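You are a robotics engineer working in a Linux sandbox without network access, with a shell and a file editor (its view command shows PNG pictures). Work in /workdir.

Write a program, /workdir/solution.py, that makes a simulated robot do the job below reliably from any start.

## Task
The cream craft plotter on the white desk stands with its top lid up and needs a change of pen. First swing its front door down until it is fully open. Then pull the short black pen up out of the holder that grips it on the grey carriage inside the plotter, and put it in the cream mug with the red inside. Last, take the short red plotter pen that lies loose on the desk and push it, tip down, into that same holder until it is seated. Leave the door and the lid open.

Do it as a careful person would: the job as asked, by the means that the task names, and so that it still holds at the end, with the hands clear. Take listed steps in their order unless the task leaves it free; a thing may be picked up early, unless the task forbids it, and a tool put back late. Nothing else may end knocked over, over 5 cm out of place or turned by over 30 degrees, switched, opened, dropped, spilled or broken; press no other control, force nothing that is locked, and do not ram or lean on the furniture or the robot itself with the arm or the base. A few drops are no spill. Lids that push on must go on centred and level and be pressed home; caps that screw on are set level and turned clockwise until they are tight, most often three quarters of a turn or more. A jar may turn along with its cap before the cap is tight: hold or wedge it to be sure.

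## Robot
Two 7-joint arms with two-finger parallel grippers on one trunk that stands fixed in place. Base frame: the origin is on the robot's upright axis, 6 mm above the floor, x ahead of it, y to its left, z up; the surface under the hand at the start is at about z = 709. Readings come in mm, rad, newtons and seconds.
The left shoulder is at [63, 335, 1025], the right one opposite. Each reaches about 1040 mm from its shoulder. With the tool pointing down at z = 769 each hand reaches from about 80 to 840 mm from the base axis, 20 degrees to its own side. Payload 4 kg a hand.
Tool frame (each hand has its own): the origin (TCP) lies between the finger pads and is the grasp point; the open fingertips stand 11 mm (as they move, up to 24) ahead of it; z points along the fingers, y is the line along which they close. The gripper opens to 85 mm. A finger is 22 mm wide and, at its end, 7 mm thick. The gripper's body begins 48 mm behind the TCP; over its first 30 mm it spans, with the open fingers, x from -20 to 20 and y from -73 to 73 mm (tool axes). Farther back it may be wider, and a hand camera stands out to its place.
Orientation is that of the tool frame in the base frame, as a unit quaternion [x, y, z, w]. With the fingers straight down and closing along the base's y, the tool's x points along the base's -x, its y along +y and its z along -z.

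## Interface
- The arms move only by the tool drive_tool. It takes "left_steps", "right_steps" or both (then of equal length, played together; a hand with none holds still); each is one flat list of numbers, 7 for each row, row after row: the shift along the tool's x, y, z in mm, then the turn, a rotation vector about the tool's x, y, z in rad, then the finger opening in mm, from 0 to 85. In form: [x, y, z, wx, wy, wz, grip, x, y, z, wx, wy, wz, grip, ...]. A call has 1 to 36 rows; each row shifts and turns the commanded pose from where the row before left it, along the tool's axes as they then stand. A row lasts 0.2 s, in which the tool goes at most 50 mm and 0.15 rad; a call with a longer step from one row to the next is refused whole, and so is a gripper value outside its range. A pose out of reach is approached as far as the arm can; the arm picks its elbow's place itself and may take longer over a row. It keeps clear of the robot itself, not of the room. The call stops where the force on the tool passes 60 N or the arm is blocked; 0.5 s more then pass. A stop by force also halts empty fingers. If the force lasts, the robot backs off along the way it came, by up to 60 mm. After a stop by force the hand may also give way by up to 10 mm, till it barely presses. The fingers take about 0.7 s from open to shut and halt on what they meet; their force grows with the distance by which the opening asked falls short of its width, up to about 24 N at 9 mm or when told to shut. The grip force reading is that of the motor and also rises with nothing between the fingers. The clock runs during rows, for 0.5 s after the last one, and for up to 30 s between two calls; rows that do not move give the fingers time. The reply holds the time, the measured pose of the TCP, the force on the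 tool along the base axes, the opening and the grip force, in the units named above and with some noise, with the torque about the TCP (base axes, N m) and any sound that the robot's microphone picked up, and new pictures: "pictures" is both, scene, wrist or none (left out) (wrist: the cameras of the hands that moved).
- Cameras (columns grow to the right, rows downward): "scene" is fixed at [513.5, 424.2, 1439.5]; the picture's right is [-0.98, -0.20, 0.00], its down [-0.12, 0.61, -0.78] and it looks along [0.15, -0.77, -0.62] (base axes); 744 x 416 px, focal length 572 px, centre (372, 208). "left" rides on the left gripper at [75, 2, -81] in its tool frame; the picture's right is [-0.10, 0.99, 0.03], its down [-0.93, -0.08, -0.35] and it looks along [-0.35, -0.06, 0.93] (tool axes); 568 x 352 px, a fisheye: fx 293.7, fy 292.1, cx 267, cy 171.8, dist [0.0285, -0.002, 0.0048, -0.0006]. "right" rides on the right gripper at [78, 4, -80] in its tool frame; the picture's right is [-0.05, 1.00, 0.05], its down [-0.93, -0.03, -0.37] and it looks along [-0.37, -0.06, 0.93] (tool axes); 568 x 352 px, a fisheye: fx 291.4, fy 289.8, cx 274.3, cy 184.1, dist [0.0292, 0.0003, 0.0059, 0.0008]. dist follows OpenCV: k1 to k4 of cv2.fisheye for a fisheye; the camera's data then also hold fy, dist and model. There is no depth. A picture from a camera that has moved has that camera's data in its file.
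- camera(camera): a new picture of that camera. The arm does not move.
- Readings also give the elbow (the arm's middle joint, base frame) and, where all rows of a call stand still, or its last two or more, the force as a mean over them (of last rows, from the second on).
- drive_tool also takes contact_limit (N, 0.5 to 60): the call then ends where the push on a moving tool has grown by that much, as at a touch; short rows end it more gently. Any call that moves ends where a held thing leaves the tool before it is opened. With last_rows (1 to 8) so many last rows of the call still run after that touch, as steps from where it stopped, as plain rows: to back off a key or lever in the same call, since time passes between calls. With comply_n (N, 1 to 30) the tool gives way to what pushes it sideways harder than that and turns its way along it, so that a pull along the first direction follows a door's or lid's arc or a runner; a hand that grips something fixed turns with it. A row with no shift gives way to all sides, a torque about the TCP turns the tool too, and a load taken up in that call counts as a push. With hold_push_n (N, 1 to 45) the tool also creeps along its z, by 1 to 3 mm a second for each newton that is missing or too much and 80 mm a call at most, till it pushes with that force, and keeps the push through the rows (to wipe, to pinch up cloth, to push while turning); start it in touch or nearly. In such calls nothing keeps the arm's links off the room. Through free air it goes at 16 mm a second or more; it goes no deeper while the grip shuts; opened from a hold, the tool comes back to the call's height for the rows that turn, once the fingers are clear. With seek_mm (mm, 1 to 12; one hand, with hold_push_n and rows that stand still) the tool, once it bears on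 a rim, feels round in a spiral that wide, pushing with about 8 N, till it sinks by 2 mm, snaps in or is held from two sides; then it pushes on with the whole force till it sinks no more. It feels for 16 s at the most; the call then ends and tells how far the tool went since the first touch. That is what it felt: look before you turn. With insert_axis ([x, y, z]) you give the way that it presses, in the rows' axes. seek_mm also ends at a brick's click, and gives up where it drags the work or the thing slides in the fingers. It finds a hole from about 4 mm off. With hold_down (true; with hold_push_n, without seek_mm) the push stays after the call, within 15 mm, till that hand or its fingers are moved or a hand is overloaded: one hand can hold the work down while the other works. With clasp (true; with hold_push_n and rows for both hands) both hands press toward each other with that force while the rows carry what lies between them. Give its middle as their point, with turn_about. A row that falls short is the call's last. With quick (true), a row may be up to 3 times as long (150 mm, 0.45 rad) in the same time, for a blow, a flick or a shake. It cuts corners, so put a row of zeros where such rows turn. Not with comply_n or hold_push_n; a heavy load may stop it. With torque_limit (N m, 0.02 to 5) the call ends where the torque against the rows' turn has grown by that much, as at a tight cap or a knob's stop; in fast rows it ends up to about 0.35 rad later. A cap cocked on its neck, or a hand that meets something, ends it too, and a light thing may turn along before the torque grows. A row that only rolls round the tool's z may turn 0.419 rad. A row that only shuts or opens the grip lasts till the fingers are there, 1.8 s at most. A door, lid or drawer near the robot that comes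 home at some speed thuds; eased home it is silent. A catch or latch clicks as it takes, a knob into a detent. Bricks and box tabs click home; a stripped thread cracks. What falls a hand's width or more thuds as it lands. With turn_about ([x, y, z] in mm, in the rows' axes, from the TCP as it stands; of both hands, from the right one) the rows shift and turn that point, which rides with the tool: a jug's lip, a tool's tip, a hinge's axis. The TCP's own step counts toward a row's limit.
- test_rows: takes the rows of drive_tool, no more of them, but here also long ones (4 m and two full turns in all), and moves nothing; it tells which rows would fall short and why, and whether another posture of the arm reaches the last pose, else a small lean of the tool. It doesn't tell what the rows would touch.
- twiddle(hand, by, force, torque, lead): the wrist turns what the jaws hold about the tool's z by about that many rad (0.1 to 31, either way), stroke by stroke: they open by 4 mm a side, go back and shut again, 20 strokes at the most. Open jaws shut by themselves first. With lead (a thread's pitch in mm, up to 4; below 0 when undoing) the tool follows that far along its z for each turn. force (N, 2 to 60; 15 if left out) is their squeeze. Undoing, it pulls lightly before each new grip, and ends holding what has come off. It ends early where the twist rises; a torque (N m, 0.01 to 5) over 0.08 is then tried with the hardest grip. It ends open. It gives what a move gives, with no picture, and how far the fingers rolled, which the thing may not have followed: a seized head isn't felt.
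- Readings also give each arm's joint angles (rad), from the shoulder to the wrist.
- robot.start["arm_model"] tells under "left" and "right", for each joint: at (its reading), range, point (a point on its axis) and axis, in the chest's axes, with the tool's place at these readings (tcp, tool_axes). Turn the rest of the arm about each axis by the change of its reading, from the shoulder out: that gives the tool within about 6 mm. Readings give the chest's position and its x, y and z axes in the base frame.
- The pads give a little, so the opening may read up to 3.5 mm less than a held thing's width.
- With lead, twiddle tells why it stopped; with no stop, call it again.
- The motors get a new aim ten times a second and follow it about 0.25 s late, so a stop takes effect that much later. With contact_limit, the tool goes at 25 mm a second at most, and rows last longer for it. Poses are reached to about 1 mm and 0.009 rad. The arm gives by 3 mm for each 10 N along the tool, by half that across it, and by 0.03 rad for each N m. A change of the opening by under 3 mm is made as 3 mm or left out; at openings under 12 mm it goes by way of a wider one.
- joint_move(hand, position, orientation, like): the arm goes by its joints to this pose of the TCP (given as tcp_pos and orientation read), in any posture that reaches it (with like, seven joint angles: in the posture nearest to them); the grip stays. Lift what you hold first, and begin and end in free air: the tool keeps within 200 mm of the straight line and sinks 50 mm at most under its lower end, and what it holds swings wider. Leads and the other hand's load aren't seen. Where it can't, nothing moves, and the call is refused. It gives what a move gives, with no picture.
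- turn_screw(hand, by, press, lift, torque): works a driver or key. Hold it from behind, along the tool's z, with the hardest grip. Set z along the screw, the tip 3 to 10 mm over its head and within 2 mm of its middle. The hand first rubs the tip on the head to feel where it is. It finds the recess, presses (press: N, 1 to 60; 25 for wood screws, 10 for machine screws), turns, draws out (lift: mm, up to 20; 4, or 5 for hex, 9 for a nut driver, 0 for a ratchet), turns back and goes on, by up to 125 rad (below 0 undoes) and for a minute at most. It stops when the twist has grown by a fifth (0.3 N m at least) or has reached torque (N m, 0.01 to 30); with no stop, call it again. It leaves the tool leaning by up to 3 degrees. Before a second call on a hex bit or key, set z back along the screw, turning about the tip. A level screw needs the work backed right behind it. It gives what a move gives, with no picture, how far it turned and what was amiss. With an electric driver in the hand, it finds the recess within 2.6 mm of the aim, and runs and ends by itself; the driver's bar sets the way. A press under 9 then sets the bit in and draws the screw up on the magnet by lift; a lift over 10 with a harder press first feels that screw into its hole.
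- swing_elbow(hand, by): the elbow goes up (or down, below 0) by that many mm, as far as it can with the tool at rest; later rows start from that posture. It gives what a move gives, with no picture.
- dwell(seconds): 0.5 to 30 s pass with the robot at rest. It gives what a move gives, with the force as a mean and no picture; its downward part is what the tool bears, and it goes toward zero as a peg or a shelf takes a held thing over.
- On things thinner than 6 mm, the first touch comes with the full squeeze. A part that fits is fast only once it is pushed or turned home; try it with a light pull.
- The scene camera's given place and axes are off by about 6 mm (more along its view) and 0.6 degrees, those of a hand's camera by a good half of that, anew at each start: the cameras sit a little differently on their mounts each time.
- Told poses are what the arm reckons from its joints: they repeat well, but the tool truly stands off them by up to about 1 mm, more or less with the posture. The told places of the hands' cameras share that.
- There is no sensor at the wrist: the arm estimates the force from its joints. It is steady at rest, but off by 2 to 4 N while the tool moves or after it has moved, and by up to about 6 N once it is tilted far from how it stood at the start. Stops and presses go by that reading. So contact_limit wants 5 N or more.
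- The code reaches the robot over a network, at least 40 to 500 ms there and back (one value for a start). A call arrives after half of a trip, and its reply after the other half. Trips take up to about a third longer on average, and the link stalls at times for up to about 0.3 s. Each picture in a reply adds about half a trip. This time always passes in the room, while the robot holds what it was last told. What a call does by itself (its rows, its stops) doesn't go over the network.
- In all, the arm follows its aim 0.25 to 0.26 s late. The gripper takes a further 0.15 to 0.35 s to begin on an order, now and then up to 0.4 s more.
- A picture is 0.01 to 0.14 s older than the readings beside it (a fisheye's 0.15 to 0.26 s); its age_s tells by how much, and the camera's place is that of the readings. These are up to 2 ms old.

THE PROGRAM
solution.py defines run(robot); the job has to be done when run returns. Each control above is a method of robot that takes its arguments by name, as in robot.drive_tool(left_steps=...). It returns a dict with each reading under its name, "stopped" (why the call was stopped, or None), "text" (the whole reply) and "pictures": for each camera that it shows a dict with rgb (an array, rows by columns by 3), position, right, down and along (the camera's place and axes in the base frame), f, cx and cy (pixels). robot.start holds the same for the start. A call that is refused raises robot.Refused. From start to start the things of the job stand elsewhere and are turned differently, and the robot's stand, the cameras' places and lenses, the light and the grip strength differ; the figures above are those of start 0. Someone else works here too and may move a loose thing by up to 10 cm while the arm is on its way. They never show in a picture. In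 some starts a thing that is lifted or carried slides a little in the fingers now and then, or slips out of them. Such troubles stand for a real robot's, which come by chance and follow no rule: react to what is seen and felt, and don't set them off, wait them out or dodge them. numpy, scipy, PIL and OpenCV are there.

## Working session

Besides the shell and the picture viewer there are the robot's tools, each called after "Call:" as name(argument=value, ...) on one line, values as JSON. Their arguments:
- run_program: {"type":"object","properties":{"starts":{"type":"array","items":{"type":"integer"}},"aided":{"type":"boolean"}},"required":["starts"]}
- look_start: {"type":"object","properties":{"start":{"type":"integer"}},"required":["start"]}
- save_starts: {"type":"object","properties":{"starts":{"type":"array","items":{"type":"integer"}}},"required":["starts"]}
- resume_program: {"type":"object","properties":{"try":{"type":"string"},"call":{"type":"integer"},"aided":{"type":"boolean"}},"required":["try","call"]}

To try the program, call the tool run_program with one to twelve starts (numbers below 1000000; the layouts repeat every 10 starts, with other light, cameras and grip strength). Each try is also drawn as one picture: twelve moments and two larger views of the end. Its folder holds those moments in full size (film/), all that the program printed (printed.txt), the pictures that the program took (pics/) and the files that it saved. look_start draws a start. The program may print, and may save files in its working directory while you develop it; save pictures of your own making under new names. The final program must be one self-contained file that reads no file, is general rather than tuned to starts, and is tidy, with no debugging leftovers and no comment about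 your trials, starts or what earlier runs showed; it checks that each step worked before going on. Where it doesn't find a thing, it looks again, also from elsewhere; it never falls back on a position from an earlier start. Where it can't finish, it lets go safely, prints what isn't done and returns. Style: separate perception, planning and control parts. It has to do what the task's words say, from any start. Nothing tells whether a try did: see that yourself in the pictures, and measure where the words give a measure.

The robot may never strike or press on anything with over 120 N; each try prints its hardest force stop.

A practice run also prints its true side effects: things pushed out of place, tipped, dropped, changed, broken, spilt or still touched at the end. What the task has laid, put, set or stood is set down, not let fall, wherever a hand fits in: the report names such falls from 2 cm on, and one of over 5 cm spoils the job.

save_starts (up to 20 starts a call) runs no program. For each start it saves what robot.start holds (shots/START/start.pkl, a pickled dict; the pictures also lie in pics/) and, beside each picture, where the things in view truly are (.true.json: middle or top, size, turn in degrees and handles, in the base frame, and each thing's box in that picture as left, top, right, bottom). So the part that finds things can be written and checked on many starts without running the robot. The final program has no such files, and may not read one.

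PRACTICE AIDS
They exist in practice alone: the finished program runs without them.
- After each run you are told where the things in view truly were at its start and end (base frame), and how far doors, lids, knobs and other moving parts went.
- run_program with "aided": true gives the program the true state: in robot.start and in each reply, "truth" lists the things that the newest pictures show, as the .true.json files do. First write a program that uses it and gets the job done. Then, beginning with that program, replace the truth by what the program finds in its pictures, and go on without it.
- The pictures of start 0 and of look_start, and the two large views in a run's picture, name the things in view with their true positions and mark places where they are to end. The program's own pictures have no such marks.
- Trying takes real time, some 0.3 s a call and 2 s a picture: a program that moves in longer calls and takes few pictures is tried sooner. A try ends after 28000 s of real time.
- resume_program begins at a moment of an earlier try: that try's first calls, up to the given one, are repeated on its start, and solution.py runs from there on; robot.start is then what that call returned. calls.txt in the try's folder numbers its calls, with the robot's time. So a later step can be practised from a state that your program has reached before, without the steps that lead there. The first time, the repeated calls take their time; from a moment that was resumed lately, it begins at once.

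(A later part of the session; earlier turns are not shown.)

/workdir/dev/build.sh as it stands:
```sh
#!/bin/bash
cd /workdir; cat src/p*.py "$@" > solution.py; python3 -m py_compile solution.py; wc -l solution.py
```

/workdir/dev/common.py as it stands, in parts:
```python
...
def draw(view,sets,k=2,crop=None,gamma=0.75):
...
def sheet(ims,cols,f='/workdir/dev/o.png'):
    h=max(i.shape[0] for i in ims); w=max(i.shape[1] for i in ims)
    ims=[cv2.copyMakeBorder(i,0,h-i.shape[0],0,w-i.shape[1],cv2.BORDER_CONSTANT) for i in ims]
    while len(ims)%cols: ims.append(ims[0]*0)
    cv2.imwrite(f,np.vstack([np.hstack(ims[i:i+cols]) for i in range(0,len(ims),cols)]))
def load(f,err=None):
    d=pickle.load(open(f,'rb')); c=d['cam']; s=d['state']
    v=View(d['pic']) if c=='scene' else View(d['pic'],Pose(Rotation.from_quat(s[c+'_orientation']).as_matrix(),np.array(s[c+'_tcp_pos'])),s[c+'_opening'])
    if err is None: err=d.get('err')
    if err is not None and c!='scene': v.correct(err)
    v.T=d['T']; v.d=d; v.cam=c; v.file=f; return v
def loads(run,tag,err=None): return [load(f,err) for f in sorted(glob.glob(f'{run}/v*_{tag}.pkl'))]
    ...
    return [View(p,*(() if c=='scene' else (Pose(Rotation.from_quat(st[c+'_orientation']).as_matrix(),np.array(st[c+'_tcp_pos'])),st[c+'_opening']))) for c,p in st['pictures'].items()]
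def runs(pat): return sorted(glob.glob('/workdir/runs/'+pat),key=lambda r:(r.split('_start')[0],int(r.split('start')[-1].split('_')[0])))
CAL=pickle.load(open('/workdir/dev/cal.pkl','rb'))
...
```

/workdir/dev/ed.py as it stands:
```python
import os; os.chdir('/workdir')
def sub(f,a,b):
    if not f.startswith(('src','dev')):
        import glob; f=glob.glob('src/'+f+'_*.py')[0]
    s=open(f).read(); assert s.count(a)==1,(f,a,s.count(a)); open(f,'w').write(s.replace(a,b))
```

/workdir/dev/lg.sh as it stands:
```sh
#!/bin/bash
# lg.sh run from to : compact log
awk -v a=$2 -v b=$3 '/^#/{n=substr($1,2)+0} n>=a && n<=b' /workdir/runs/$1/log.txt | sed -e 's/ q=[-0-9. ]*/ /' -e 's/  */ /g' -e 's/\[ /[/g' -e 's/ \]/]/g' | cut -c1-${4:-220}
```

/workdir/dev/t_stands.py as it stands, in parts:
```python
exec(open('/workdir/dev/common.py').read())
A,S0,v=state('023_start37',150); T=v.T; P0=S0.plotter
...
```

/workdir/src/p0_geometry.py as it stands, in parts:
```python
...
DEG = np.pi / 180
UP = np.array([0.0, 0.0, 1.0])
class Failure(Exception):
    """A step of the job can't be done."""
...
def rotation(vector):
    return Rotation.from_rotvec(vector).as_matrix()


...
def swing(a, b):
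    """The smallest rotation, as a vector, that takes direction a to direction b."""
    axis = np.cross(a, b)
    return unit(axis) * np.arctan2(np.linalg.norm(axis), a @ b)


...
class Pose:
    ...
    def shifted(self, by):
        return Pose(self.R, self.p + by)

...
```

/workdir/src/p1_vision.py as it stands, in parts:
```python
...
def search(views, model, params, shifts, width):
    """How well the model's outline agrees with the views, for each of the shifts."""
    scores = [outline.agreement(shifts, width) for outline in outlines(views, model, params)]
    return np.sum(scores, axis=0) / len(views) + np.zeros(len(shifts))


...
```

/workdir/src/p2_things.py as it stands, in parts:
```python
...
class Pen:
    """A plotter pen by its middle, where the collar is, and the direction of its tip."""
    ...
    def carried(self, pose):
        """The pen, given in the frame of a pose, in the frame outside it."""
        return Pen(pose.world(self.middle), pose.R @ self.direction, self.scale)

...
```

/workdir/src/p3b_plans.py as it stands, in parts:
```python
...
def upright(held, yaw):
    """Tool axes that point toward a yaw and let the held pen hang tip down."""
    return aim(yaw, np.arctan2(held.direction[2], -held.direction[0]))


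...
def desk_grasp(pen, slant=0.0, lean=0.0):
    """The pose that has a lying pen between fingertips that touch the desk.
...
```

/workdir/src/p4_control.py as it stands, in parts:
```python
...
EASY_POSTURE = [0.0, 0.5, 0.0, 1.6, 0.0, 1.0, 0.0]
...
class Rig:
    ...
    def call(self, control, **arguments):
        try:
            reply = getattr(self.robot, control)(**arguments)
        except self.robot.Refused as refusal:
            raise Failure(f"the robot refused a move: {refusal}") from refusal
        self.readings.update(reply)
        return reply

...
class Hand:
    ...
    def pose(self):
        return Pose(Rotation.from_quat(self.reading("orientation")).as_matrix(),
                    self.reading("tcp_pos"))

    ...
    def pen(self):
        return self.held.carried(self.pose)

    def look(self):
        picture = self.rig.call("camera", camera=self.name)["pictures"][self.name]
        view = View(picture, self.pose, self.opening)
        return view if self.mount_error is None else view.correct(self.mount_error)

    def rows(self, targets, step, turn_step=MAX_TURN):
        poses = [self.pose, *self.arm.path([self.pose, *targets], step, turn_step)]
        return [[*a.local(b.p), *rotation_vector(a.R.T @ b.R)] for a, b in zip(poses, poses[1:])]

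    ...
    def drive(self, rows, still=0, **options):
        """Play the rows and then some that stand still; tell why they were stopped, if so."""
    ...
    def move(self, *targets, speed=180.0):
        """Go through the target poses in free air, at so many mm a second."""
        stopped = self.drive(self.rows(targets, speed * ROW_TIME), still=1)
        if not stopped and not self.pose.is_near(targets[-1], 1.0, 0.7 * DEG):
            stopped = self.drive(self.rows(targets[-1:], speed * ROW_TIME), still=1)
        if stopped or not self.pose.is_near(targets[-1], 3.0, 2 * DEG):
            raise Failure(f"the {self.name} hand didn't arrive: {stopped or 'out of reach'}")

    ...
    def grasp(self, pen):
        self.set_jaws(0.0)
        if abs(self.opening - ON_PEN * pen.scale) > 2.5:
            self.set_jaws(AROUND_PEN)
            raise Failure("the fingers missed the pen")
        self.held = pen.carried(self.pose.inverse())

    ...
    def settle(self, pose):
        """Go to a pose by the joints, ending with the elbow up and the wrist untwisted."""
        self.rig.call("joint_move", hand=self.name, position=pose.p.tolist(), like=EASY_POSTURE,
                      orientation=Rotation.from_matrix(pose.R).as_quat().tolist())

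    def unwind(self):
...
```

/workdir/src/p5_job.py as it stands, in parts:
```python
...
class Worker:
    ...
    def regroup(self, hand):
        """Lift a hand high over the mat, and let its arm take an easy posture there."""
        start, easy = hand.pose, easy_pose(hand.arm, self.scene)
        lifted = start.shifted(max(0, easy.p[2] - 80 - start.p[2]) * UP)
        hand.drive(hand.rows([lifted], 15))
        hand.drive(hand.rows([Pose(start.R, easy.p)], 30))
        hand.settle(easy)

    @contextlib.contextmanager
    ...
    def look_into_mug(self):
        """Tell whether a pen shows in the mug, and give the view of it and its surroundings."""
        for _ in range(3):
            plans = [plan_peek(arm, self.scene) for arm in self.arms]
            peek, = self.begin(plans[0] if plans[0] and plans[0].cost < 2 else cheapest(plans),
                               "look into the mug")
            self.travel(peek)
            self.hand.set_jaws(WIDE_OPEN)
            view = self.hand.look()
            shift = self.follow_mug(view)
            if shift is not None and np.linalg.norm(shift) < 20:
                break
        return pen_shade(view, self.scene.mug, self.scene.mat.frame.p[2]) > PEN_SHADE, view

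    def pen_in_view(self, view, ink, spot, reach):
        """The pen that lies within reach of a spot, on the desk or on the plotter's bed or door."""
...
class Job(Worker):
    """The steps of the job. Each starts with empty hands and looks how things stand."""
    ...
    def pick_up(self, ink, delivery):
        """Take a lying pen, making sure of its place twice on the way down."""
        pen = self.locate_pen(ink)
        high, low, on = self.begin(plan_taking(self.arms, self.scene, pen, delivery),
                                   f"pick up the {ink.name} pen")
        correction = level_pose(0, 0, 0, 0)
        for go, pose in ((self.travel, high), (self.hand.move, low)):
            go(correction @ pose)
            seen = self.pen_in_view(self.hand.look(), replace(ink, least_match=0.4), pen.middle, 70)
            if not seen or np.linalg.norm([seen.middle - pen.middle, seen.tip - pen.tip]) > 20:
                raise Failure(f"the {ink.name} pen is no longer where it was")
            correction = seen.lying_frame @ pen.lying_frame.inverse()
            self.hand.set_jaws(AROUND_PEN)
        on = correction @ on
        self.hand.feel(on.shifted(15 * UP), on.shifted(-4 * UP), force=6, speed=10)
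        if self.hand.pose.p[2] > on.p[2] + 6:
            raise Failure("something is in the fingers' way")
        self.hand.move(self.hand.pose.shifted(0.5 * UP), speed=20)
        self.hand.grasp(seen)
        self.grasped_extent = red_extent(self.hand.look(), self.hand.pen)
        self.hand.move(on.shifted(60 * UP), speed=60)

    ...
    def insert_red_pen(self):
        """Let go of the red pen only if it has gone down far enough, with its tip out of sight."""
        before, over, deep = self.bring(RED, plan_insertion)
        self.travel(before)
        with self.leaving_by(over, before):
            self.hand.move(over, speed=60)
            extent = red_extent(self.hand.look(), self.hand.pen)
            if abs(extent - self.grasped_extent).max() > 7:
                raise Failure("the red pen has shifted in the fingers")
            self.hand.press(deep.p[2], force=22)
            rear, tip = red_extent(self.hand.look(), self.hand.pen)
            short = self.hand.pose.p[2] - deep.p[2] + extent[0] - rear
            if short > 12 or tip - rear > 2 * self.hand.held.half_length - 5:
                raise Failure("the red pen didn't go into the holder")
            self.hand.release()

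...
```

```bash
cd /workdir && n=$(grep "press<insert" runs/026_start47/log.txt | head -1 | cut -d' ' -f1 | tr -d '#'); grep "find_holder" runs/026_start47/log.txt | head -12 | cut -c1-80; dev/lg.sh 026_start47 $((n-12)) $((n+14)) 170
```

```text
    find_holder [882.4  65.3 774.3] [0.76] 0.6s
    find_holder_pen [882.4  65.3 773. ] dir [  -0.   -0. -100.] s 0.989 [0.83] 0
    find_holder [883.8  65.4 773.6] [0.76] 0.6s
    find_holder_pen None [0.03] 0.2s
    find_holder None [0.54] 0.6s
    find_holder None [0.51] 0.6s
    find_holder [905.2  68.4 774.9] [0.71] 0.5s
    find_holder_pen None [0.34] 0.2s
    find_holder [905.2  68.4 775.5] [0.64] 0.5s
    find_holder_pen None [0.2] 0.3s
    find_holder None [0.47] 0.6s
    find_holder None [0.5] 0.5s
#119 t=173 r feel<pick_up<bring p=[-356.9 -435. 22.2] F=[-2 -1 1] o=22.4 ez=1315 
#120 t=174 r move<pick_up<bring p=[-356.9 -435. 22.3] F=[-2 -1 1] o=22.4 ez=1315 
 MOVED birthday coupon [433.0, -325.0, 706.0] [439.0, -324.0, 706.0]
#121 t=175 r set_jaws<grasp<pick_up p=[-356.9 -435.1 22.5] F=[-2 -1 1] o=10.4 ez=1315 
#122 pic right pickup
 red_extent [-42.8 36.8] [] 0.0s
#123 t=177 r move<pick_up<bring p=[-357.8 -435. 85.8] F=[0 0 -1] o=10.4 ez=1351 !! held off [-2.4 -0.3 3.7] tilt 93 vs 94
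#125 t=184 r move<take_route<travel p=[-20.4 -114.9 156.5] F=[0 0 -1] o=10.4 ez=863 !! held off [-2.7 -1. 3.7] tilt 1 vs 1
#126 t=185 r move<take_route<travel p=[-22.1 -112.2 155.4] F=[2 0 -2] o=10.4 ez=860 !! held off [-2.6 -0.7 3.5] tilt 0 vs 0
#127 t=190 r raise_elbow<travel<insert_red_pen p=[-21.6 -112.7 155.5] F=[0 0 -2] o=10.4 ez=1060 !! right hand out of reach, approached as far as the arm can: row 1 !! hel
#128 t=193 r move<insert_red_pen<seat_red_pen p=[47.8 -123.6 140.9] F=[1 1 -2] o=10.4 ez=1023 !! held off [-3.1 -0.7 3.8] tilt 1 vs 0
#129 t=194 r move<insert_red_pen<seat_red_pen p=[47.1 -124.6 140.2] F=[1 0 -2] o=10.4 ez=1023 !! held off [-2.4 -0.7 3.4] tilt 1 vs 0
#130 pic right insertredpen
 red_extent [-43.2 36.8] [] 0.0s
#131 t=195 r press<insert_red_pen<seat_red_pen p=[47.1 -124.2 132.4] F=[2 1 -3] o=10.4 ez=1016 !! held off [-2.6 -0.3 3.5] tilt 1 vs 0
 MOVED plotter pen holder [883.0, 66.0, 760.0] [883.0, 66.0, 754.0]
#132 t=196 r press<insert_red_pen<seat_red_pen p=[47.3 -124.6 124.6] F=[1 0 -2] o=10.4 ez=1010 !! held off [-2.8 -0.7 3.2] tilt 1 vs 0
#133 t=197 r press<insert_red_pen<seat_red_pen p=[48.2 -124.5 121.9] F=[2 0 2] o=10.4 ez=1004 !! held off [-3.3 -0.5 3.] tilt 1 vs 1
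#134 t=198 r press<insert_red_pen<seat_red_pen p=[49.2 -123.5 121.3] F=[0 0 8] o=10.4 ez=999 !! held off [-3. -0.4 3.8] tilt 2 vs 1
#135 t=199 r press<insert_red_pen<seat_red_pen p=[50.2 -122.2 121.] F=[-2 1 17] o=10.4 ez=993 !! held off [-3. -0.9 3.5] tilt 3 vs 2
 MOVED plotter slider [890.0, 46.0, 776.0] [899.0, 48.0, 776.0]
 MOVED plotter pen holder [888.0, 69.0, 751.0] [897.0, 71.0, 751.0]
#136 t=200 r press<insert_red_pen<seat_red_pen p=[49.7 -120.3 115.1] F=[0 0 16] o=10.4 ez=987 !! held off [1.7 -0.1 6.3] tilt 12 vs 3
 MOVED plotter slider [899.0, 48.0, 776.0] [913.0, 46.0, 776.0]
 MOVED plotter pen holder [897.0, 71.0, 751.0] [911.0, 69.0, 751.0]
#137 t=201 r press<insert_red_pen<seat_red_pen p=[49.1 -121.3 101.4] F=[-1 2 14] o=10.4 ez=979 !! held off [4.5 -0.5 11.2] tilt 29 vs 2
#138 t=202 r press<insert_red_pen<seat_red_pen p=[50.5 -121.2 101.1] F=[0 2 18] o=10.4 ez=976 !! held off [4.6 -0.3 10.6] tilt 30 vs 2
#139 t=203 r press<insert_red_pen<seat_red_pen p=[50.8 -120.3 100.8] F=[0 1 22] o=10.4 ez=972 !! held off [3.7 -0.3 11.2] tilt 30 vs 3
 MOVED plotter slider [916.0, 47.0, 776.0] [910.0, 45.0, 776.0]
 MOVED plotter pen holder [913.0, 70.0, 751.0] [907.0, 69.0, 751.0]
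#140 t=204 r press<insert_red_pen<seat_red_pen p=[47.3 -121.4 102.8] F=[0 3 0] o=10.4 ez=991 !! held off [3.9 -0.7 10.5] tilt 28 vs 0
#141 pic right insertredpen
 red_extent [-41. 0.8] [] 0.0s
#142 t=206 r set_jaws<release<insert_red_pen p=[47.4 -124.8 100.8] F=[1 1 -3] o=17.2 ez=991 
#143 t=208 r move<insert_red_pen<seat_red_pen p=[46.8 -124.8 141.] F=[0 0 -5] o=17.2 ez=1024 
#144 t=210 r move<insert_red_pen<seat_red_pen p=[-21.7 -112.3 155.8] F=[1 2 -2] o=17.2 ez=1059 
#145 t=212 r set_jaws<inspect_holder<measure_seat p=[-21.6 -112.3 155.1] F=[0 1 -1] o=85.2 ez=1058 
```

```bash
cd /workdir && cat > dev/t_touch.py <<'E'
exec(open('/workdir/dev/common.py').read())
import re
E=[]
for r in sorted(glob.glob('/workdir/runs/'+sys.argv[1]+'*')):
    L=open(r+'/log.txt').read().split('\n')
    for i,l in enumerate(L):
        if 'set_jaws<grasp<pick_up' in l:
            n=int(l.split()[0][1:]); f=glob.glob(r+'/v%03d_*'%(n+1))
            offs=[m for x in L[i:i+5] for m in re.findall(r'held off \[(.*?)\]',x)]
            if not f or not offs: continue
            v=load(f[0]); held=Pen(*v.d['held']); off=np.array(offs[0].split(),float); pen=held.carried(v.tool)
            sl=np.arctan2(held.direction[2],-held.direction[0]); on=desk_grasp(pen,sl); dz=v.tool.p[2]-on.p[2]
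            w=v.tool.R@off; eye=v.pose.p+35*UP; ray=(pen.middle-eye)/(pen.middle-eye)[2]
            new=off-v.tool.R.T@ray*dz; st='stopped' in L[i-2]+L[i-3]+L[i-4]
            if '026_start40' in r and n>200: continue
            E.append([*off,*new]); print(r[14:].replace('_start',' '),v.cam[0],'sl %d'%(sl/DEG),'T' if st else '-','dz %.1f'%dz,off[::2].round(1),new[::2].round(1),end=' | ' if len(E)%2 else '\n')
print(np.mean(E,0),np.std(E,0))
E
python3 dev/t_touch.py '02[1356]'; for r in runs/02[356]_start*; do grep -A2 "press<insert" $r/log.txt | grep red_extent | sed 's/.*red_extent//; s/\[\] .*//' | tr -d '\n'; done | sed 's/  */ /g'
```

```text
021 12 r sl -19 T dz 2.1 [-0.9  0.6] [-2.   2.5] | 021 12 l sl 0 T dz 1.3 [ 1.6 -1.7] [ 0.5 -0.3]
021 4 l sl 0 - dz -0.6 [-0.3  0.2] [ 0.2 -0.4] | 021 5 l sl 179 T dz 3.0 [ 0.2 -0.1] [-2.   2.8]
021 5 l sl 0 T dz 3.1 [ 2.2 -1.5] [-0.4  1.8] | 021 6 r sl 159 T dz 4.2 [-1.3 -2.1] [-4.3  1.2]
021 6 l sl 0 T dz 3.4 [ 2.1 -2.7] [-0.6  0.9] | 023 30 r sl 0 T dz 0.4 [ 1.5 -0.2] [1.2 0.2]
023 37 r sl 0 - dz -2.1 [-0.9  2.8] [0.9 0.5] | 023 38 r sl 0 - dz -1.7 [-0.4  1.9] [1.  0.1]
025 32 r sl -19 - dz 3.5 [ 0.4 -0.3] [-1.3  3. ] | 025 32 l sl 0 T dz 5.1 [ 2.3 -2.1] [-1.8  3.3]
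025 32 l sl 0 - dz 1.1 [ 0.9 -1.4] [-0.  -0.2] | 025 41 r sl 0 T dz 1.5 [ 0.4 -0.1] [-0.9  1.6]
025 42 r sl -19 T dz 2.4 [-0.8  0.8] [-1.9  3. ] | 025 42 l sl 0 T dz 3.1 [ 1.8 -1.4] [-0.6  1.9]
025 46 r sl 160 T dz -0.4 [ 0.3 -1.2] [ 0.5 -1.6] | 025 46 l sl 0 T dz 2.2 [ 0.1 -2.8] [-1.7 -0.4]
025 49 r sl 0 T dz 0.7 [-0.1 -0.2] [-0.7  0.6] | 025 52 r sl -20 - dz -0.1 [-0.6  1.2] [-0.6  1.1]
025 52 l sl 0 - dz -0.2 [ 0.7 -0.3] [ 0.9 -0.5] | 026 32 r sl -19 - dz 2.2 [-0.6  0.8] [-1.7  2.9]
026 32 l sl 0 T dz 0.7 [ 0.9 -0.6] [0.3 0.2] | 026 40 r sl 0 T dz -1.1 [0.4 1.1] [ 1.3 -0.1]
026 40 r sl 0 T dz 0.8 [ 0.6 -0.9] [-0.1 -0.1] | 026 42 r sl -20 - dz 2.8 [-0.7 -0.3] [-2.   2.2]
026 42 l sl 0 T dz 0.3 [ 0.6 -1.7] [ 0.3 -1.3] | 026 43 r sl 0 - dz -1.9 [-1.1  1.6] [ 0.5 -0.5]
026 44 r sl 0 - dz -2.3 [-1.6  1.6] [ 0.2 -0.8] | 026 45 l sl -179 - dz 3.2 [-0.1 -1. ] [-2.4  2.1]
026 45 l sl 0 T dz 2.1 [ 1.4 -2.5] [-0.3 -0.3] | 026 47 r sl 0 - dz -2.8 [-2.4  3.7] [-0.2  0.7]
026 48 r sl 0 T dz 2.6 [ 2.4 -0.7] [0.4 2.1] | 026 50 r sl 0 T dz 0.7 [ 1.8 -0.9] [ 1.3 -0.2]
026 51 r sl 0 T dz 1.1 [0.5 0.3] [-0.3  1.4] | 026 53 r sl 0 T dz -0.9 [1.6 0.7] [ 2.4 -0.3]
026 57 r sl 0 T dz 1.2 [ 0.5 -0.5] [-0.5  0.8] | [ 0.36 -0.08 -0.27 -0.38 -0.04  0.8 ] [1.16 1.14 1.47 1.29 1.13 1.31]
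 [-44.8 23.8] [-44.5 22.8] [-44. 17.8] [-45.8 25. ] [-45.5 22.2] [-43.2 23.5] [-46.5 21.5] [-44.2 24.5] [-46. 22.5] [-45.8 21.5] [-46. 21.2] [-45.5 24.8] [-45.8 21. ] [-43.2 16.5] [-45.8 24.2] [-41. 0.8] [-44. 21.5] [-45.8 20. ] [-43.8 20.2] [-46.8 21.2] [-44.8 25.2] 
```

```bash
cd /workdir && cat > dev/t_press.py <<'E'
import sys,re,glob,numpy as np
for r in sorted(glob.glob('/workdir/runs/'+sys.argv[1]+'*')):
    L=[l for l in open(r+'/log.txt').read().split('\n') if ' F=[' in l]; o=''
    g=lambda l:(float(re.search(r'p=\[(.*?)\]',l).group(1).split()[2]),float(re.search(r'F=\[(.*?)\]',l).group(1).split()[2]))
    isp=lambda l:'press<' in l and 'insert' in l
    for i,l in enumerate(L):
        if isp(l):
            if not isp(L[i-1]): z0,f0=g(L[i-1]); x=re.search(r'off \[(.*?)\]',L[i-1]); o+=' ('+' '.join(x.group(1).split())+')' if x else ''
            if isp(L[i+1]): z,f=g(l); o+=' %.0f:%.0f'%(z0-z,f-f0) if z0-z>12 else ''
    print(r[14:].replace('_start',' '),o)
E
python3 dev/t_press.py '02[1356]'
```

```text
021 12  (1.5 -0.4 -0.6) 16:2 24:3 31:4 40:2 48:3
021 4  (0.6 -0.9 0.8) 17:2 24:3 32:4 39:4 48:4
021 5  (2.4 -1.2 -2.6) 16:-1 23:-1 31:-1 34:3 35:7 51:5
021 6  (2.6 -2. -3.) 16:1 23:1 31:3 31:8 32:14 38:15 46:15
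023 30  (0.9 -0.3 -0.6) 17:-1 24:1 32:1 34:7 47:2
023 32 
023 37  (-1.4 0.1 2.6) 16:-3 23:-1 28:2 33:5 42:5
023 38  (-0.6 0.9 2.) 16:-2 23:0 28:2 30:7 42:3 45:4
025 32  (0.6 0.4 -6.2) 15:-1 22:2 22:9 22:15 22:23 (4.2 0.4 -0.5) 16:1 24:1 31:3 38:4 44:4 48:5
025 41  (-0.1 -0.3 -0.9) 16:0 24:1 32:0 41:0 44:0
025 42  (-0.2 -0.2 -3.1) 16:2 24:2 29:4 29:4 35:4 38:5 46:5
025 46  (2.2 -0. -1.3) 16:0 23:2 30:3 35:4 43:4 46:6
025 49  (0.6 -0.6 -0.1) 16:-1 24:-1 30:3 30:8 34:11 43:12 47:13
025 52  (0.3 0.6 0.2) 16:0 23:2 31:3 36:7 44:5 47:6
026 32  (5.7 0. -0.2) 17:-1 25:-1 32:1 37:4 45:4 48:6
026 40 
026 42  (1.8 0.8 -0.) 16:1 23:2 30:4 37:6 45:5
026 43  (-1. -1.1 1.9) 17:-2 24:0 30:3 34:6 41:5 47:6
026 44  (-4.1 -0.9 2.3) 16:1 23:3 26:7 28:11 36:12 44:12 48:12
026 45  (3.3 -0.2 -1.5) 16:0 24:0 31:1 34:5 42:4 47:4
026 47  (-2.4 -0.7 3.4) 16:0 18:4 19:10 19:19 25:18 39:16 39:20 39:24
026 48  (-0.8 -0.1 -2.9) 16:-1 23:0 28:3 28:10 33:13 40:13 46:14
026 50  (0.7 0.8 -0.6) 16:2 23:3 30:4 38:5 46:5 48:6
026 51  (0.4 -1.8 -0.) 15:0 23:1 28:4 31:10 39:10 45:8
026 53  (1.4 0.1 0.5) 15:0 23:1 31:1 40:2 46:3
026 57  (0.9 1.2 -0.7) 15:0 23:3 29:6 30:11 37:12 42:12
```

```bash
cd /workdir && cat > /tmp/v.py <<'E'
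exec(open('/workdir/dev/common.py').read())
ims=[]
for r in ('026_start47','026_start57','025_start32'):
    for v in loads('/workdir/runs/'+r,'insertredpen')[:2]:
        pen=Pen(*v.d['held']).carried(v.tool)
        ims.append(draw(v,[np.array([pen.middle+k*pen.direction for k in (-41,0,41)])],k=2.5,crop=(pen.middle,100,170)))
sheet(ims,6)
E
python3 /tmp/v.py
```

```text
(no output)
```

View /workdir/dev/o.png

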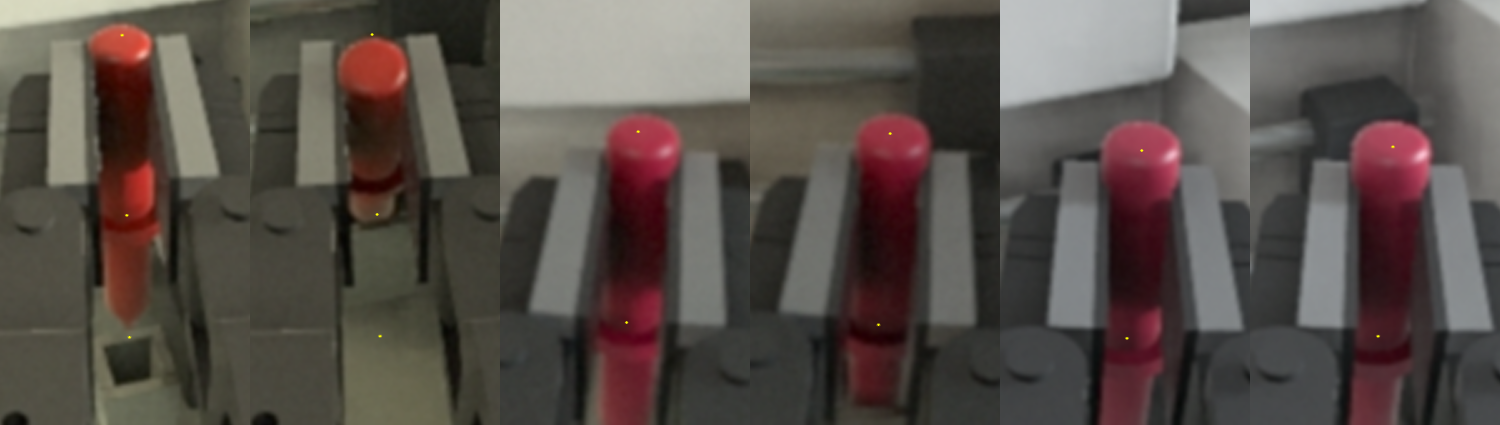

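```bash
cd /workdir && cat > /tmp/e.py <<'E'
exec(open('/workdir/dev/ed.py').read())
sub('p5','''        hand.drive(hand.rows([Pose(start.R, easy.p)], 30))
        hand.settle(easy)
''','''        tilted = rotation(swing(start.R[:, 2], easy.R[:, 2])) @ start.R
        for R in (start.R, tilted, easy.R):
            hand.drive(hand.rows([Pose(R, easy.p)], 30))
            if hand.settle(easy):
                break
''')
sub('p4','''        """Go to a pose by the joints, ending with the elbow up and the wrist untwisted."""
        self.rig.call("joint_move", hand=self.name, position=pose.p.tolist(), like=EASY_POSTURE,
                      orientation=Rotation.from_matrix(pose.R).as_quat().tolist())
''','''        """Go to a pose by the joints, elbow up and wrist untwisted; tell whether it went."""
        try:
            self.rig.call("joint_move", hand=self.name, position=pose.p.tolist(), like=EASY_POSTURE,
                          orientation=Rotation.from_matrix(pose.R).as_quat().tolist())
        except Failure:
            return False
        return True
''')
sub('p5','''        """Take a lying pen, making sure of its place twice on the way down."""''','''        """Take a lying pen, making sure of its place twice on the way down.

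        A view tells only along which line the pen lies. Its height is taken as the mean of
        what was expected and of what the fingertips feel as they touch the desk.
        """''')
sub('p5','''            seen = self.pen_in_view(self.hand.look(), replace(ink, least_match=0.4), pen.middle, 70)
''','''            view = self.hand.look()
            seen = self.pen_in_view(view, replace(ink, least_match=0.4), pen.middle, 70)
''')
sub('p5','''on.shifted(-4 * UP), force=6, speed=10)
        if self.hand.pose.p[2] > on.p[2] + 6:
            raise Failure("something is in the fingers' way")
        self.hand.move(self.hand.pose.shifted(0.5 * UP), speed=20)
        self.hand.grasp(seen)
''','''on.shifted(-6 * UP), force=6, speed=10)
        higher, to_eye = self.hand.pose.p[2] - on.p[2], view.pose.p - seen.middle
        if higher > 7:
            raise Failure("something is in the fingers' way")
        self.hand.move(self.hand.pose.shifted(0.5 * UP), speed=20)
        self.hand.grasp(replace(seen, middle=seen.middle + (higher - 0.5) / 2 * to_eye / to_eye[2]))
''')
sub('p5','''        """Let go of the red pen only if it has gone down far enough, with its tip out of sight."""''','''        """Let go of the red pen only if it has gone down far enough, and stayed upright.

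        Then the holder hides its tip, but not its collar and what lies just under that.
        """''')
sub('p5','''            if short > 12 or tip - rear > 2 * self.hand.held.half_length - 5:''','''            if short > 12 or not 1.3 < (tip - rear) / self.hand.held.half_length < 1.88:''')
E
python3 /tmp/e.py; cat dev/resume.py; cat > dev/x.py <<'E'

_ins = plan_insertion; _K = [0]
_irp = Job.insert_red_pen
def _first(self):
    _K[0] += 1; return _irp(self)
Job.insert_red_pen = _first
def plan_insertion(arm, scene, held):
    p = _ins(arm, scene, held); d = {1: 6.0, 2: -7.0}.get(_K[0], 0)
    return p and replace(p, poses=[q.shifted(d * q.R[:, 2]) for q in p.poses])
E
dev/build.sh dev/hooks.py dev/x.py
```

```text
def resumed(robot, run_dir, upto, hand, grip):
    import glob
    class Fake: pass
    f = Fake(); f.start = _pk.load(open(f'/workdir/runs/{run_dir}/start.pkl', 'rb'))
    job = Job(f); job.rig.robot = robot; job.rig.readings.update(robot.start); _N[0] = 1
    for n in sorted(glob.glob(f'/workdir/runs/{run_dir}/v*.pkl')):
        if int(n.split('/')[-1][1:4]) <= upto:
            d = _pk.load(open(n, 'rb'))
            for h in job.rig.hands:
                if h.name == d['cam']: h.mount_error = d['err']
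    m, p, H, mug = d['scene']
    job.scene = Scene(Mat(level_pose(*m[:4]), *m[4:]), Plotter.of(p), H, mug and Mug(*mug))
    job.hand = [h for h in job.rig.hands if h.name == hand][0]; job.hand.grip = grip
    job.hand.held = d['held'] and Pen(*d['held'])
    return job
def show(job, tag):
    h = job.hand; T = TRUTH; p = [q for q in PENS if q['tilt'] < 40][-1:]
    print(tag, job.scene.plotter.frame.local(h.pose.p), 'F', h.reading('contact_force'), 'M', 10*h.reading('ft_torque'), 'o', h.opening, 'hold', T['plotter pen holder']['now'], 'sl', T['plotter slider']['now'], 'car', T.get('plotter carriage', {}).get('now'), [(q['centre'][2], q['centre'][2]-T['pen holder']['top'][2], q['tilt']) for q in p])
2015 solution.py
```

Call:
run_program(starts=[47,40,45,42], aided=true)

```text
start 47: the program ran to its end; ended at 868 s after 591 calls; force stops 0; side effects: none; picture: runs/027_start47/film.png
truly, at the start (base frame, mm): plotter front door middle [809.0, 187.0, 772.0], turned to 0.0 degrees (shut 0.0, open 88.0); plotter pen middle [883.0, 66.0, 774.0], turned -84.0 degrees; heart mug middle [611.0, -120.0, 756.0], turned 12.0 degrees; plotter pen middle [500.0, -255.0, 713.0], turned 6.0 degrees; pen holder top [883.0, 66.0, 733.0], turned -84.0 degrees; headphone cord middle [549.0, -296.0, 707.0]; birthday coupon middle [433.0, -325.0, 706.0], its own corners [[428.0, -263.0, 705.0], [380.0, -357.0, 706.0], [439.0, -387.0, 705.0], [487.0, -293.0, 705.0]], 100% lying open; store flyer middle [404.0, -299.0, 705.0], its own corners [[413.0, -217.0, 705.0], [330.0, -333.0, 705.0], [395.0, -380.0, 705.0], [478.0, -265.0, 705.0]], 100% lying open; receipt middle [411.0, -325.0, 706.0], its own corners [[404.0, -269.0, 706.0], [367.0, -362.0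, 705.0], [417.0, -382.0, 705.0], [454.0, -289.0, 705.0]], 100% lying open; glasses case flap middle [469.0, -436.0, 744.0], turned to -0.0 degrees (shut 0.0, open 140.0); headphones middle [658.0, -288.0, 717.0], turned -88.0 degrees; headphone jack plug middle [575.0, -387.0, 708.0], turned -104.0 degrees; glasses case middle [469.0, -429.0, 725.0], turned -90.0 degrees; candle lid middle [660.0, -468.0, 782.0], turned -146.0 degrees; mint box middle [575.0, -436.0, 711.0], turned -52.0 degrees; jar candle middle [660.0, -468.0, 745.0], turned -146.0 degrees
truly, at the end (base frame, mm): plotter front door middle [761.0, 182.0, 725.0], turned to 88.0 degrees (shut 0.0, open 88.0); heart mug middle [611.0, -120.0, 756.0], turned 12.0 degrees; plotter pen middle [886.0, 91.0, 735.0], turned -163.0 degrees; pen holder top [915.0, 69.0, 727.0], turned -84.0 degrees; glasses case flap middle [469.0, -436.0, 744.0], turned to -0.0 degrees (shut 0.0, open 140.0); envelope middle [338.0, -473.0, 713.0], its own corners [[299.0, -396.0, 713.0], [282.0, -537.0, 713.0], [376.0, -549.0, 713.0], [393.0, -408.0, 713.0]], 100% lying open; padded mailer middle [333.0, -470.0, 709.0]; glasses case middle [469.0, -429.0, 725.0], turned -90.0 degrees; receipt middle [411.0, -325.0, 706.0], its own corners [[404.0, -269.0, 706.0], [367.0, -362.0, 705.0], [417.0, -382.0, 705.0], [454.0, -289.0, 705.0]], 100% lying open; gift tag middle [444.0, -520.0, 705.0], turned -94.0 degrees
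truly, parts that move: plotter front door turns from 0 (shut) to 88 (open) degrees: 0 at the start, 0 to 88 on the way, 88 at the end; glasses case flap turns from 0 (shut) to 140 (open) degrees: -0 at the start, -0 to -0 on the way, -0 at the end; plotter power key slides from 0 (shut) to 2 (open) mm: -0 at the start, -0 to -0 on the way, -0 at the end; plotter heart key slides from 0 (shut) to 2 (open) mm: -0 at the start, -0 to -0 on the way, -0 at the end; plotter lid turns from 0 (shut) to 92 (open) degrees: 92 at the start, 92 to 92 on the way, 92 at the end; plotter pen holder slides from 0 (shut) to 9 (open) mm: -0 at the start, -0 to 8.5 on the way, 6 at the end; plotter slider slides from -33 (shut) to 33 (open) mm: 0 at the start, 0 to 33.2 on the way, 32.7 at the end; plotter star key slides from 0 (shut) to 2 (open) mm: -0 at the start, -0 to -0 on the way, -0 at the end
Trouble: the red pen didn't go into the holder.
Trouble: the red pen didn't go into the holder.
Trouble: the red pen didn't go into the holder.
Trouble: the red pen didn't go into the holder.
Trouble: the red pen didn't go into the holder.
Trouble: the pen holder wasn't found.
Trouble: the pen holder wasn't found.
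Trouble: the pen holder wasn't found.
Not done: seating the red pen in the holder.

start 40: the program ran to its end; ended at 561 s after 437 calls; force stops 0; side effects: none; picture: runs/027_start40/film.png
truly, at the start (base frame, mm): plotter front door middle [842.0, -26.0, 777.0], turned to 0.0 degrees (shut 0.0, open 88.0); plotter pen middle [889.0, -161.0, 779.0], turned -96.0 degrees; heart mug middle [592.0, -292.0, 757.0], turned 173.0 degrees; plotter pen middle [451.0, -325.0, 717.0], turned -11.0 degrees; pen holder top [889.0, -161.0, 738.0], turned -96.0 degrees; lamp head middle [873.0, -349.0, 1201.0], turned to 0.0 degrees (shut -20.0, open 35.0); headphone cord middle [524.0, -474.0, 721.0]; store flyer middle [342.0, -419.0, 709.0], its own corners [[367.0, -341.0, 709.0], [261.0, -437.0, 709.0], [316.0, -497.0, 709.0], [422.0, -401.0, 709.0]], 100% lying open; birthday coupon middle [365.0, -451.0, 710.0], its own corners [[373.0, -389.0, 710.0], [306.0, -472.0, 710.0], [358.0, -514.0, 709.0], [425.0, -431.0, 709.0]], 100% lying open; receipt middle [343.0, -447.0, 710.0], its own corners [[348.0, -391.0, 710.0], [292.0, -474.0, 710.0], [337.0, -503.0, 709.0], [393.0, -420.0, 709.0]], 100% lying open; headphones middle [514.0, -539.0, 729.0], turned 16.0 degrees
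truly, at the end (base frame, mm): plotter front door middle [793.0, -21.0, 730.0], turned to 88.0 degrees (shut 0.0, open 88.0); plotter pen middle [615.0, -302.0, 722.0], turned -94.0 degrees; heart mug middle [592.0, -292.0, 757.0], turned 173.0 degrees; plotter pen middle [889.0, -161.0, 778.0], turned -49.0 degrees; pen holder top [890.0, -161.0, 737.0], turned -96.0 degrees; glasses case flap middle [361.0, -582.0, 749.0], turned to -0.0 degrees (shut 0.0, open 140.0); store flyer middle [342.0, -419.0, 709.0], its own corners [[367.0, -341.0, 709.0], [261.0, -437.0, 709.0], [316.0, -497.0, 709.0], [422.0, -401.0, 709.0]], 100% lying open; receipt middle [343.0, -447.0, 710.0], its own corners [[348.0, -391.0, 710.0], [292.0, -474.0, 710.0], [337.0, -503.0, 709.0], [393.0, -420.0, 709.0]], 100% lying open; birthday coupon middle [365.0, -451.0, 710.0], its own corners [[373.0, -389.0, 710.0], [306.0, -472.0, 710.0], [358.0, -514.0, 709.0], [425.0, -431.0, 709.0]], 100% lying open; glasses case middle [364.0, -575.0, 729.0], turned -113.0 degrees
truly, parts that move: plotter front door turns from 0 (shut) to 88 (open) degrees: 0 at the start, 0 to 88 on the way, 88 at the end; lamp head turns from -20 (shut) to 35 (open) degrees: 0 at the start, 0 to 0 on the way, 0 at the end; glasses case flap turns from 0 (shut) to 140 (open) degrees: -0 at the start, -0 to -0 on the way, -0 at the end; plotter power key slides from 0 (shut) to 2 (open) mm: -0 at the start, -0 to -0 on the way, -0 at the end; plotter lid turns from 0 (shut) to 92 (open) degrees: 92 at the start, 92 to 92 on the way, 92 at the end; plotter pen holder slides from 0 (shut) to 9 (open) mm: -0 at the start, -0 to 8.6 on the way, 0.8 at the end; plotter heart key slides from 0 (shut) to 2 (open) mm: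 -0 at the start, -0 to -0 on the way, -0 at the end; plotter slider slides from -33 (shut) to 33 (open) mm: 0 at the start, -1.3 to 7.1 on the way, 0.5 at the end
Trouble: there is no clear way for the right hand.
Trouble: there is no clear way for the right hand.
Trouble: the red pen didn't go into the holder.
Trouble: there is no clear way for the right hand.
Trouble: there is no clear way for the right hand.
The pen is changed.

start 45: the program ran to its end; ended at 345 s after 205 calls; force stops 0; side effects: none; picture: runs/027_start45/film.png
truly, at the start (base frame, mm): plotter front door middle [912.0, 165.0, 782.0], turned to 0.0 degrees (shut 0.0, open 88.0); plotter pen middle [984.0, 40.0, 784.0], turned -85.0 degrees; heart mug middle [703.0, -121.0, 760.0], turned -14.0 degrees; plotter pen middle [576.0, -205.0, 722.0], turned 11.0 degrees; pen holder top [984.0, 40.0, 743.0], turned -85.0 degrees; store flyer middle [489.0, -317.0, 714.0], its own corners [[501.0, -235.0, 714.0], [413.0, -349.0, 714.0], [478.0, -399.0, 714.0], [566.0, -284.0, 714.0]], 100% lying open; receipt middle [496.0, -344.0, 715.0], its own corners [[491.0, -287.0, 715.0], [451.0, -380.0, 715.0], [500.0, -401.0, 714.0], [540.0, -309.0, 714.0]], 100% lying open; birthday coupon middle [519.0, -344.0, 715.0], its own corners [[515.0, -281.0, 715.0], [464.0, -376.0, 715.0], [523.0, -407.0, 714.0], [574.0, -313.0, 714.0]], 100% lying open; grid craft mat middle [753.0, 171.0, 715.0], turned -85.0 degrees; headphone cord middle [636.0, -319.0, 716.0]
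truly, at the end (base frame, mm): plotter front door middle [863.0, 160.0, 735.0], turned to 88.0 degrees (shut 0.0, open 88.0); heart mug middle [703.0, -121.0, 760.0], turned -13.0 degrees; plotter pen middle [1002.0, 41.0, 780.0], turned -90.0 degrees; pen holder top [1003.0, 41.0, 739.0], turned -85.0 degrees; envelope middle [418.0, -491.0, 722.0], its own corners [[381.0, -413.0, 722.0], [360.0, -556.0, 722.0], [455.0, -569.0, 722.0], [476.0, -427.0, 722.0]], 100% lying open; padded mailer middle [413.0, -489.0, 718.0]; glasses case flap middle [552.0, -457.0, 754.0], turned to -0.0 degrees (shut 0.0, open 140.0)
truly, parts that move: plotter front door turns from 0 (shut) to 88 (open) degrees: 0 at the start, 0 to 88 on the way, 88 at the end; glasses case flap turns from 0 (shut) to 140 (open) degrees: -0 at the start, -0 to -0 on the way, -0 at the end; plotter power key slides from 0 (shut) to 2 (open) mm: -0 at the start, -0 to -0 on the way, -0 at the end; plotter lid turns from 0 (shut) to 92 (open) degrees: 92 at the start, 92 to 92 on the way, 92 at the end; plotter heart key slides from 0 (shut) to 2 (open) mm: -0 at the start, -0 to -0 on the way, -0 at the end; plotter pen holder slides from 0 (shut) to 9 (open) mm: -0 at the start, -0 to 8.6 on the way, 4.1 at the end; plotter slider slides from -34 (shut) to 34 (open) mm: 0 at the start, 0 to 21.4 on the way, 18.7 at the end; plotter star key slides from 0 (shut) to 2 (open) mm: -0 at the start, -0 to -0 on the way, -0 at the end
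The pen is changed.

start 42: the program ran to its end; ended at 569 s after 340 calls; force stops 0; side effects: none; picture: runs/027_start42/film.png
truly, at the start (base frame, mm): plotter front door middle [822.0, 279.0, 797.0], turned to 0.0 degrees (shut 0.0, open 88.0); plotter pen middle [956.0, 220.0, 799.0], turned -49.0 degrees; heart mug middle [843.0, -91.0, 781.0], turned 43.0 degrees; plotter pen middle [821.0, -276.0, 736.0], turned 41.0 degrees; pen holder top [956.0, 220.0, 757.0], turned -49.0 degrees; tablet cover middle [469.0, 445.0, 739.0], turned to -0.0 degrees (shut 0.0, open 150.0); tablet middle [469.0, 445.0, 732.0], turned -53.0 degrees; vinyl scraper card middle [729.0, 490.0, 837.0], turned -56.0 degrees; stiff dust cover middle [571.0, 670.0, 881.0], turned -49.0 degrees; weeding pick middle [755.0, 487.0, 855.0], turned -64.0 degrees
truly, at the end (base frame, mm): plotter front door middle [784.0, 246.0, 749.0], turned to 88.0 degrees (shut 0.0, open 88.0); heart mug middle [843.0, -91.0, 781.0], turned 43.0 degrees; plotter pen middle [956.0, 223.0, 799.0], turned 47.0 degrees; pen holder top [957.0, 223.0, 757.0], turned -49.0 degrees; tablet cover middle [469.0, 445.0, 739.0], turned to -0.0 degrees (shut 0.0, open 150.0); padded floral pouch middle [332.0, 627.0, 758.0]; tablet middle [469.0, 445.0, 732.0], turned -53.0 degrees; spiral coloring book middle [333.0, 626.0, 738.0], turned -57.0 degrees; drawing pad middle [333.0, 623.0, 730.0], turned -56.0 degrees
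truly, parts that move: plotter front door turns from 0 (shut) to 88 (open) degrees: 0 at the start, 0 to 88 on the way, 88 at the end; tablet cover turns from 0 (shut) to 150 (open) degrees: -0 at the start, -0 to -0 on the way, -0 at the end; plotter power key slides from 0 (shut) to 2 (open) mm: -0 at the start, -0 to -0 on the way, -0 at the end; plotter lid turns from 0 (shut) to 92 (open) degrees: 92 at the start, 92 to 92 on the way, 92 at the end; plotter heart key slides from 0 (shut) to 2 (open) mm: -0 at the start, -0 to -0 on the way, -0 at the end; plotter pen holder slides from 0 (shut) to 9 (open) mm: -0 at the start, -0 to 8.8 on the way, 0.1 at the end; plotter slider slides from -34 (shut) to 34 (open) mm: 0 at the start, 0 to 9.3 on the way, 2.9 at the end; plotter star key slides from 0 (shut) to 2 (open) mm: -0 at the start, -0 to -0 on the way, -0 at the end
Trouble: the red pen didn't go into the holder.
Trouble: the red pen didn't go into the holder.
The pen is changed.
```

```bash
cd /workdir && python3 dev/t_press.py 027; grep "find_holder \|red_extent\|MOVED plotter slider" runs/027_start47/log.txt | sed -e 's/  */ /g' -e 's/\[\] 0.0s//' -e 's/MOVED plotter slider \[[^]]*\]/SL/' | tr '\n' ';'; echo; n=$(grep -m1 " r regroup" runs/027_start40/log.txt | cut -d' ' -f1 | tr -d '#'); awk -v a=$((n)) -v b=$((n+8)) '/^#/{n=substr($1,2)+0} n>=a && n<=b' runs/027_start40/log.txt | sed -e 's/  */ /g' -e 's/ F=[^]]*\]//' | cut -c1-165; grep -i "joint_move" runs/027_start40/calls.txt | head -5 | cut -c1-300
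```

```text
027 40  (1.9 0.5 -0.8) 15:2 20:5 20:12 21:20 21:27 (1.1 1.1 1.4) 16:1 25:1 32:2 39:4 46:4
027 42  (3.9 0.6 -0.5) 16:-1 24:3 24:9 24:14 24:21 25:27 (3.5 0.2 -0.6) 16:1 21:4 21:10 22:15 22:22 (2.6 0.1 -1.) 16:1 24:1 30:3 38:4 45:5 49:5
027 45  (1.9 1.4 -0.9) 16:2 23:3 25:7 25:12 25:16 26:21 34:-6 34:-4 34:-3 34:1 43:3 43:5 45:5 49:5
027 47  (0.1 -0.5 -0.3) 15:2 19:7 19:11 19:18 49:0 (1.4 0.2 -2.2) 16:2 24:-1 31:-1 40:-1 46:-1 (0.3 0.8 -0.9) 16:0 24:3 32:1 40:1 45:2 (-0.2 -1.6 -2.1) 15:4 23:2 31:3 36:3 (0.7 1.2 -1.8) 16:1 23:1 32:0 39:2 47:2 (2.1 -1.1 -1.8) 16:0 24:1 32:1 40:1 46:1
 find_holder [883.5 65.5 772.7] [0.76] 0.5s; find_holder [883.8 65.8 772.7] [0.79] 0.6s; red_extent [-44. 38.8] ; red_extent [-43.8 39. ] ; SL [918.0, 46.0, 776.0]; red_extent [-30. 8.8] ; find_holder [891.9 68.6 773. ] [0.61] 0.6s; red_extent [-44.2 39. ] ; red_extent [-45. 41.] ; red_extent [-45.5 39.2] ; find_holder [893. 69.6 773.7] [0.59] 0.6s; red_extent [-43.8 39. ] ; red_extent [-43.5 39.2] ; red_extent [-44. 39.8] ; find_holder None [0.51] 0.7s; find_holder None [0.51] 0.6s; find_holder [894.1 65.9 773.6] [0.56] 0.5s; red_extent [-44. 40.2] ; red_extent [-44.2 41. ] ; red_extent [-44.8 41.5] ; find_holder [893.3 68.4 773.4] [0.57] 0.6s; red_extent [-44.5 39.8] ; red_extent [-44.5 40.8] ; red_extent [-44.5 41.2] ; find_holder [895. 67.4 772.8] [0.59] 0.5s; red_extent [-44.8 41.5] ; red_extent [-44.2 30.2] ; red_extent [-44. 31.2] ; red_extent [-45. 31.] ; find_holder None [0.46] 0.6s; find_holder None [0.48] 0.6s; find_holder None [0.45] 0.5s; find_holder None [0.38] 0.6s; find_holder None [0.45] 0.5s; find_holder None [0.44] 0.6s; find_holder None [0.45] 0.6s; find_holder None [0.45] 0.6s; find_holder None [0.49] 0.6s;
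#129 t=185 r regroup<travel<insert_red_pen p=[-361.1 -308.9 200.9] o=10.3 ez=1407 q=0.7 0.4 0.7 1.9 2.9 -0.9 -1.4 !! held off [ 0.4 0.3 -0.3] tilt 95 vs 94
#130 t=188 r regroup<travel<insert_red_pen p=[-234.6 19.5 277.6] o=10.3 ez=1245 q=0.7 1.0 0.6 0.5 2.7 -1.8 -2.0 !! held off [ 0.5 -0.3 0.4] tilt 95 vs 94
#131 t=190 r regroup<travel<insert_red_pen p=[-235.1 19.9 280.5] o=10.3 ez=1378 q=1.1 0.6 0.8 1.6 2.3 -0.6 -1.4 !! held off [ 0.5 -0.1 0.6] tilt 74 vs 73
#132 t=192 r regroup<travel<insert_red_pen p=[-234.3 19. 279.4] o=10.3 ez=1358 q=1.2 0.6 1.0 1.6 2.1 -0.7 -2.4 !! held off [ 0.7 -0.1 -0.3] tilt 56 vs 55
#133 test right hand would fall short: row 4, 5 (row 4: joint 7 at its end (1 is at the shoulder); short by 45.0 mm and 0.227 rad; another posture of the arm reaches
#134 test right hand would fall short: row 4, 5, 6 (row 4: joint 7 at its end (1 is at the shoulder); short by 15.0 mm and 0.07 rad; another posture of the arm reach
#135 test right hand would fall short: row 3, 4, 5, 6 (row 3: joint 7 at its end (1 is at the shoulder); short by 6.0 mm and 0.052 rad; another posture of the arm re
#136 test right hand would fall short: row 4, 5, 6 (row 4: joint 7 at its end (1 is at the shoulder); short by 15.0 mm and 0.07 rad; another posture of the arm reach
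#137 test right hand would fall short: row 3, 4, 5, 6 (row 3: joint 7 at its end (1 is at the shoulder); short by 6.0 mm and 0.052 rad; another posture of the arm re
165 226.4 s joint_move
236 329.6 s joint_move
311 415.1 s joint_move
```

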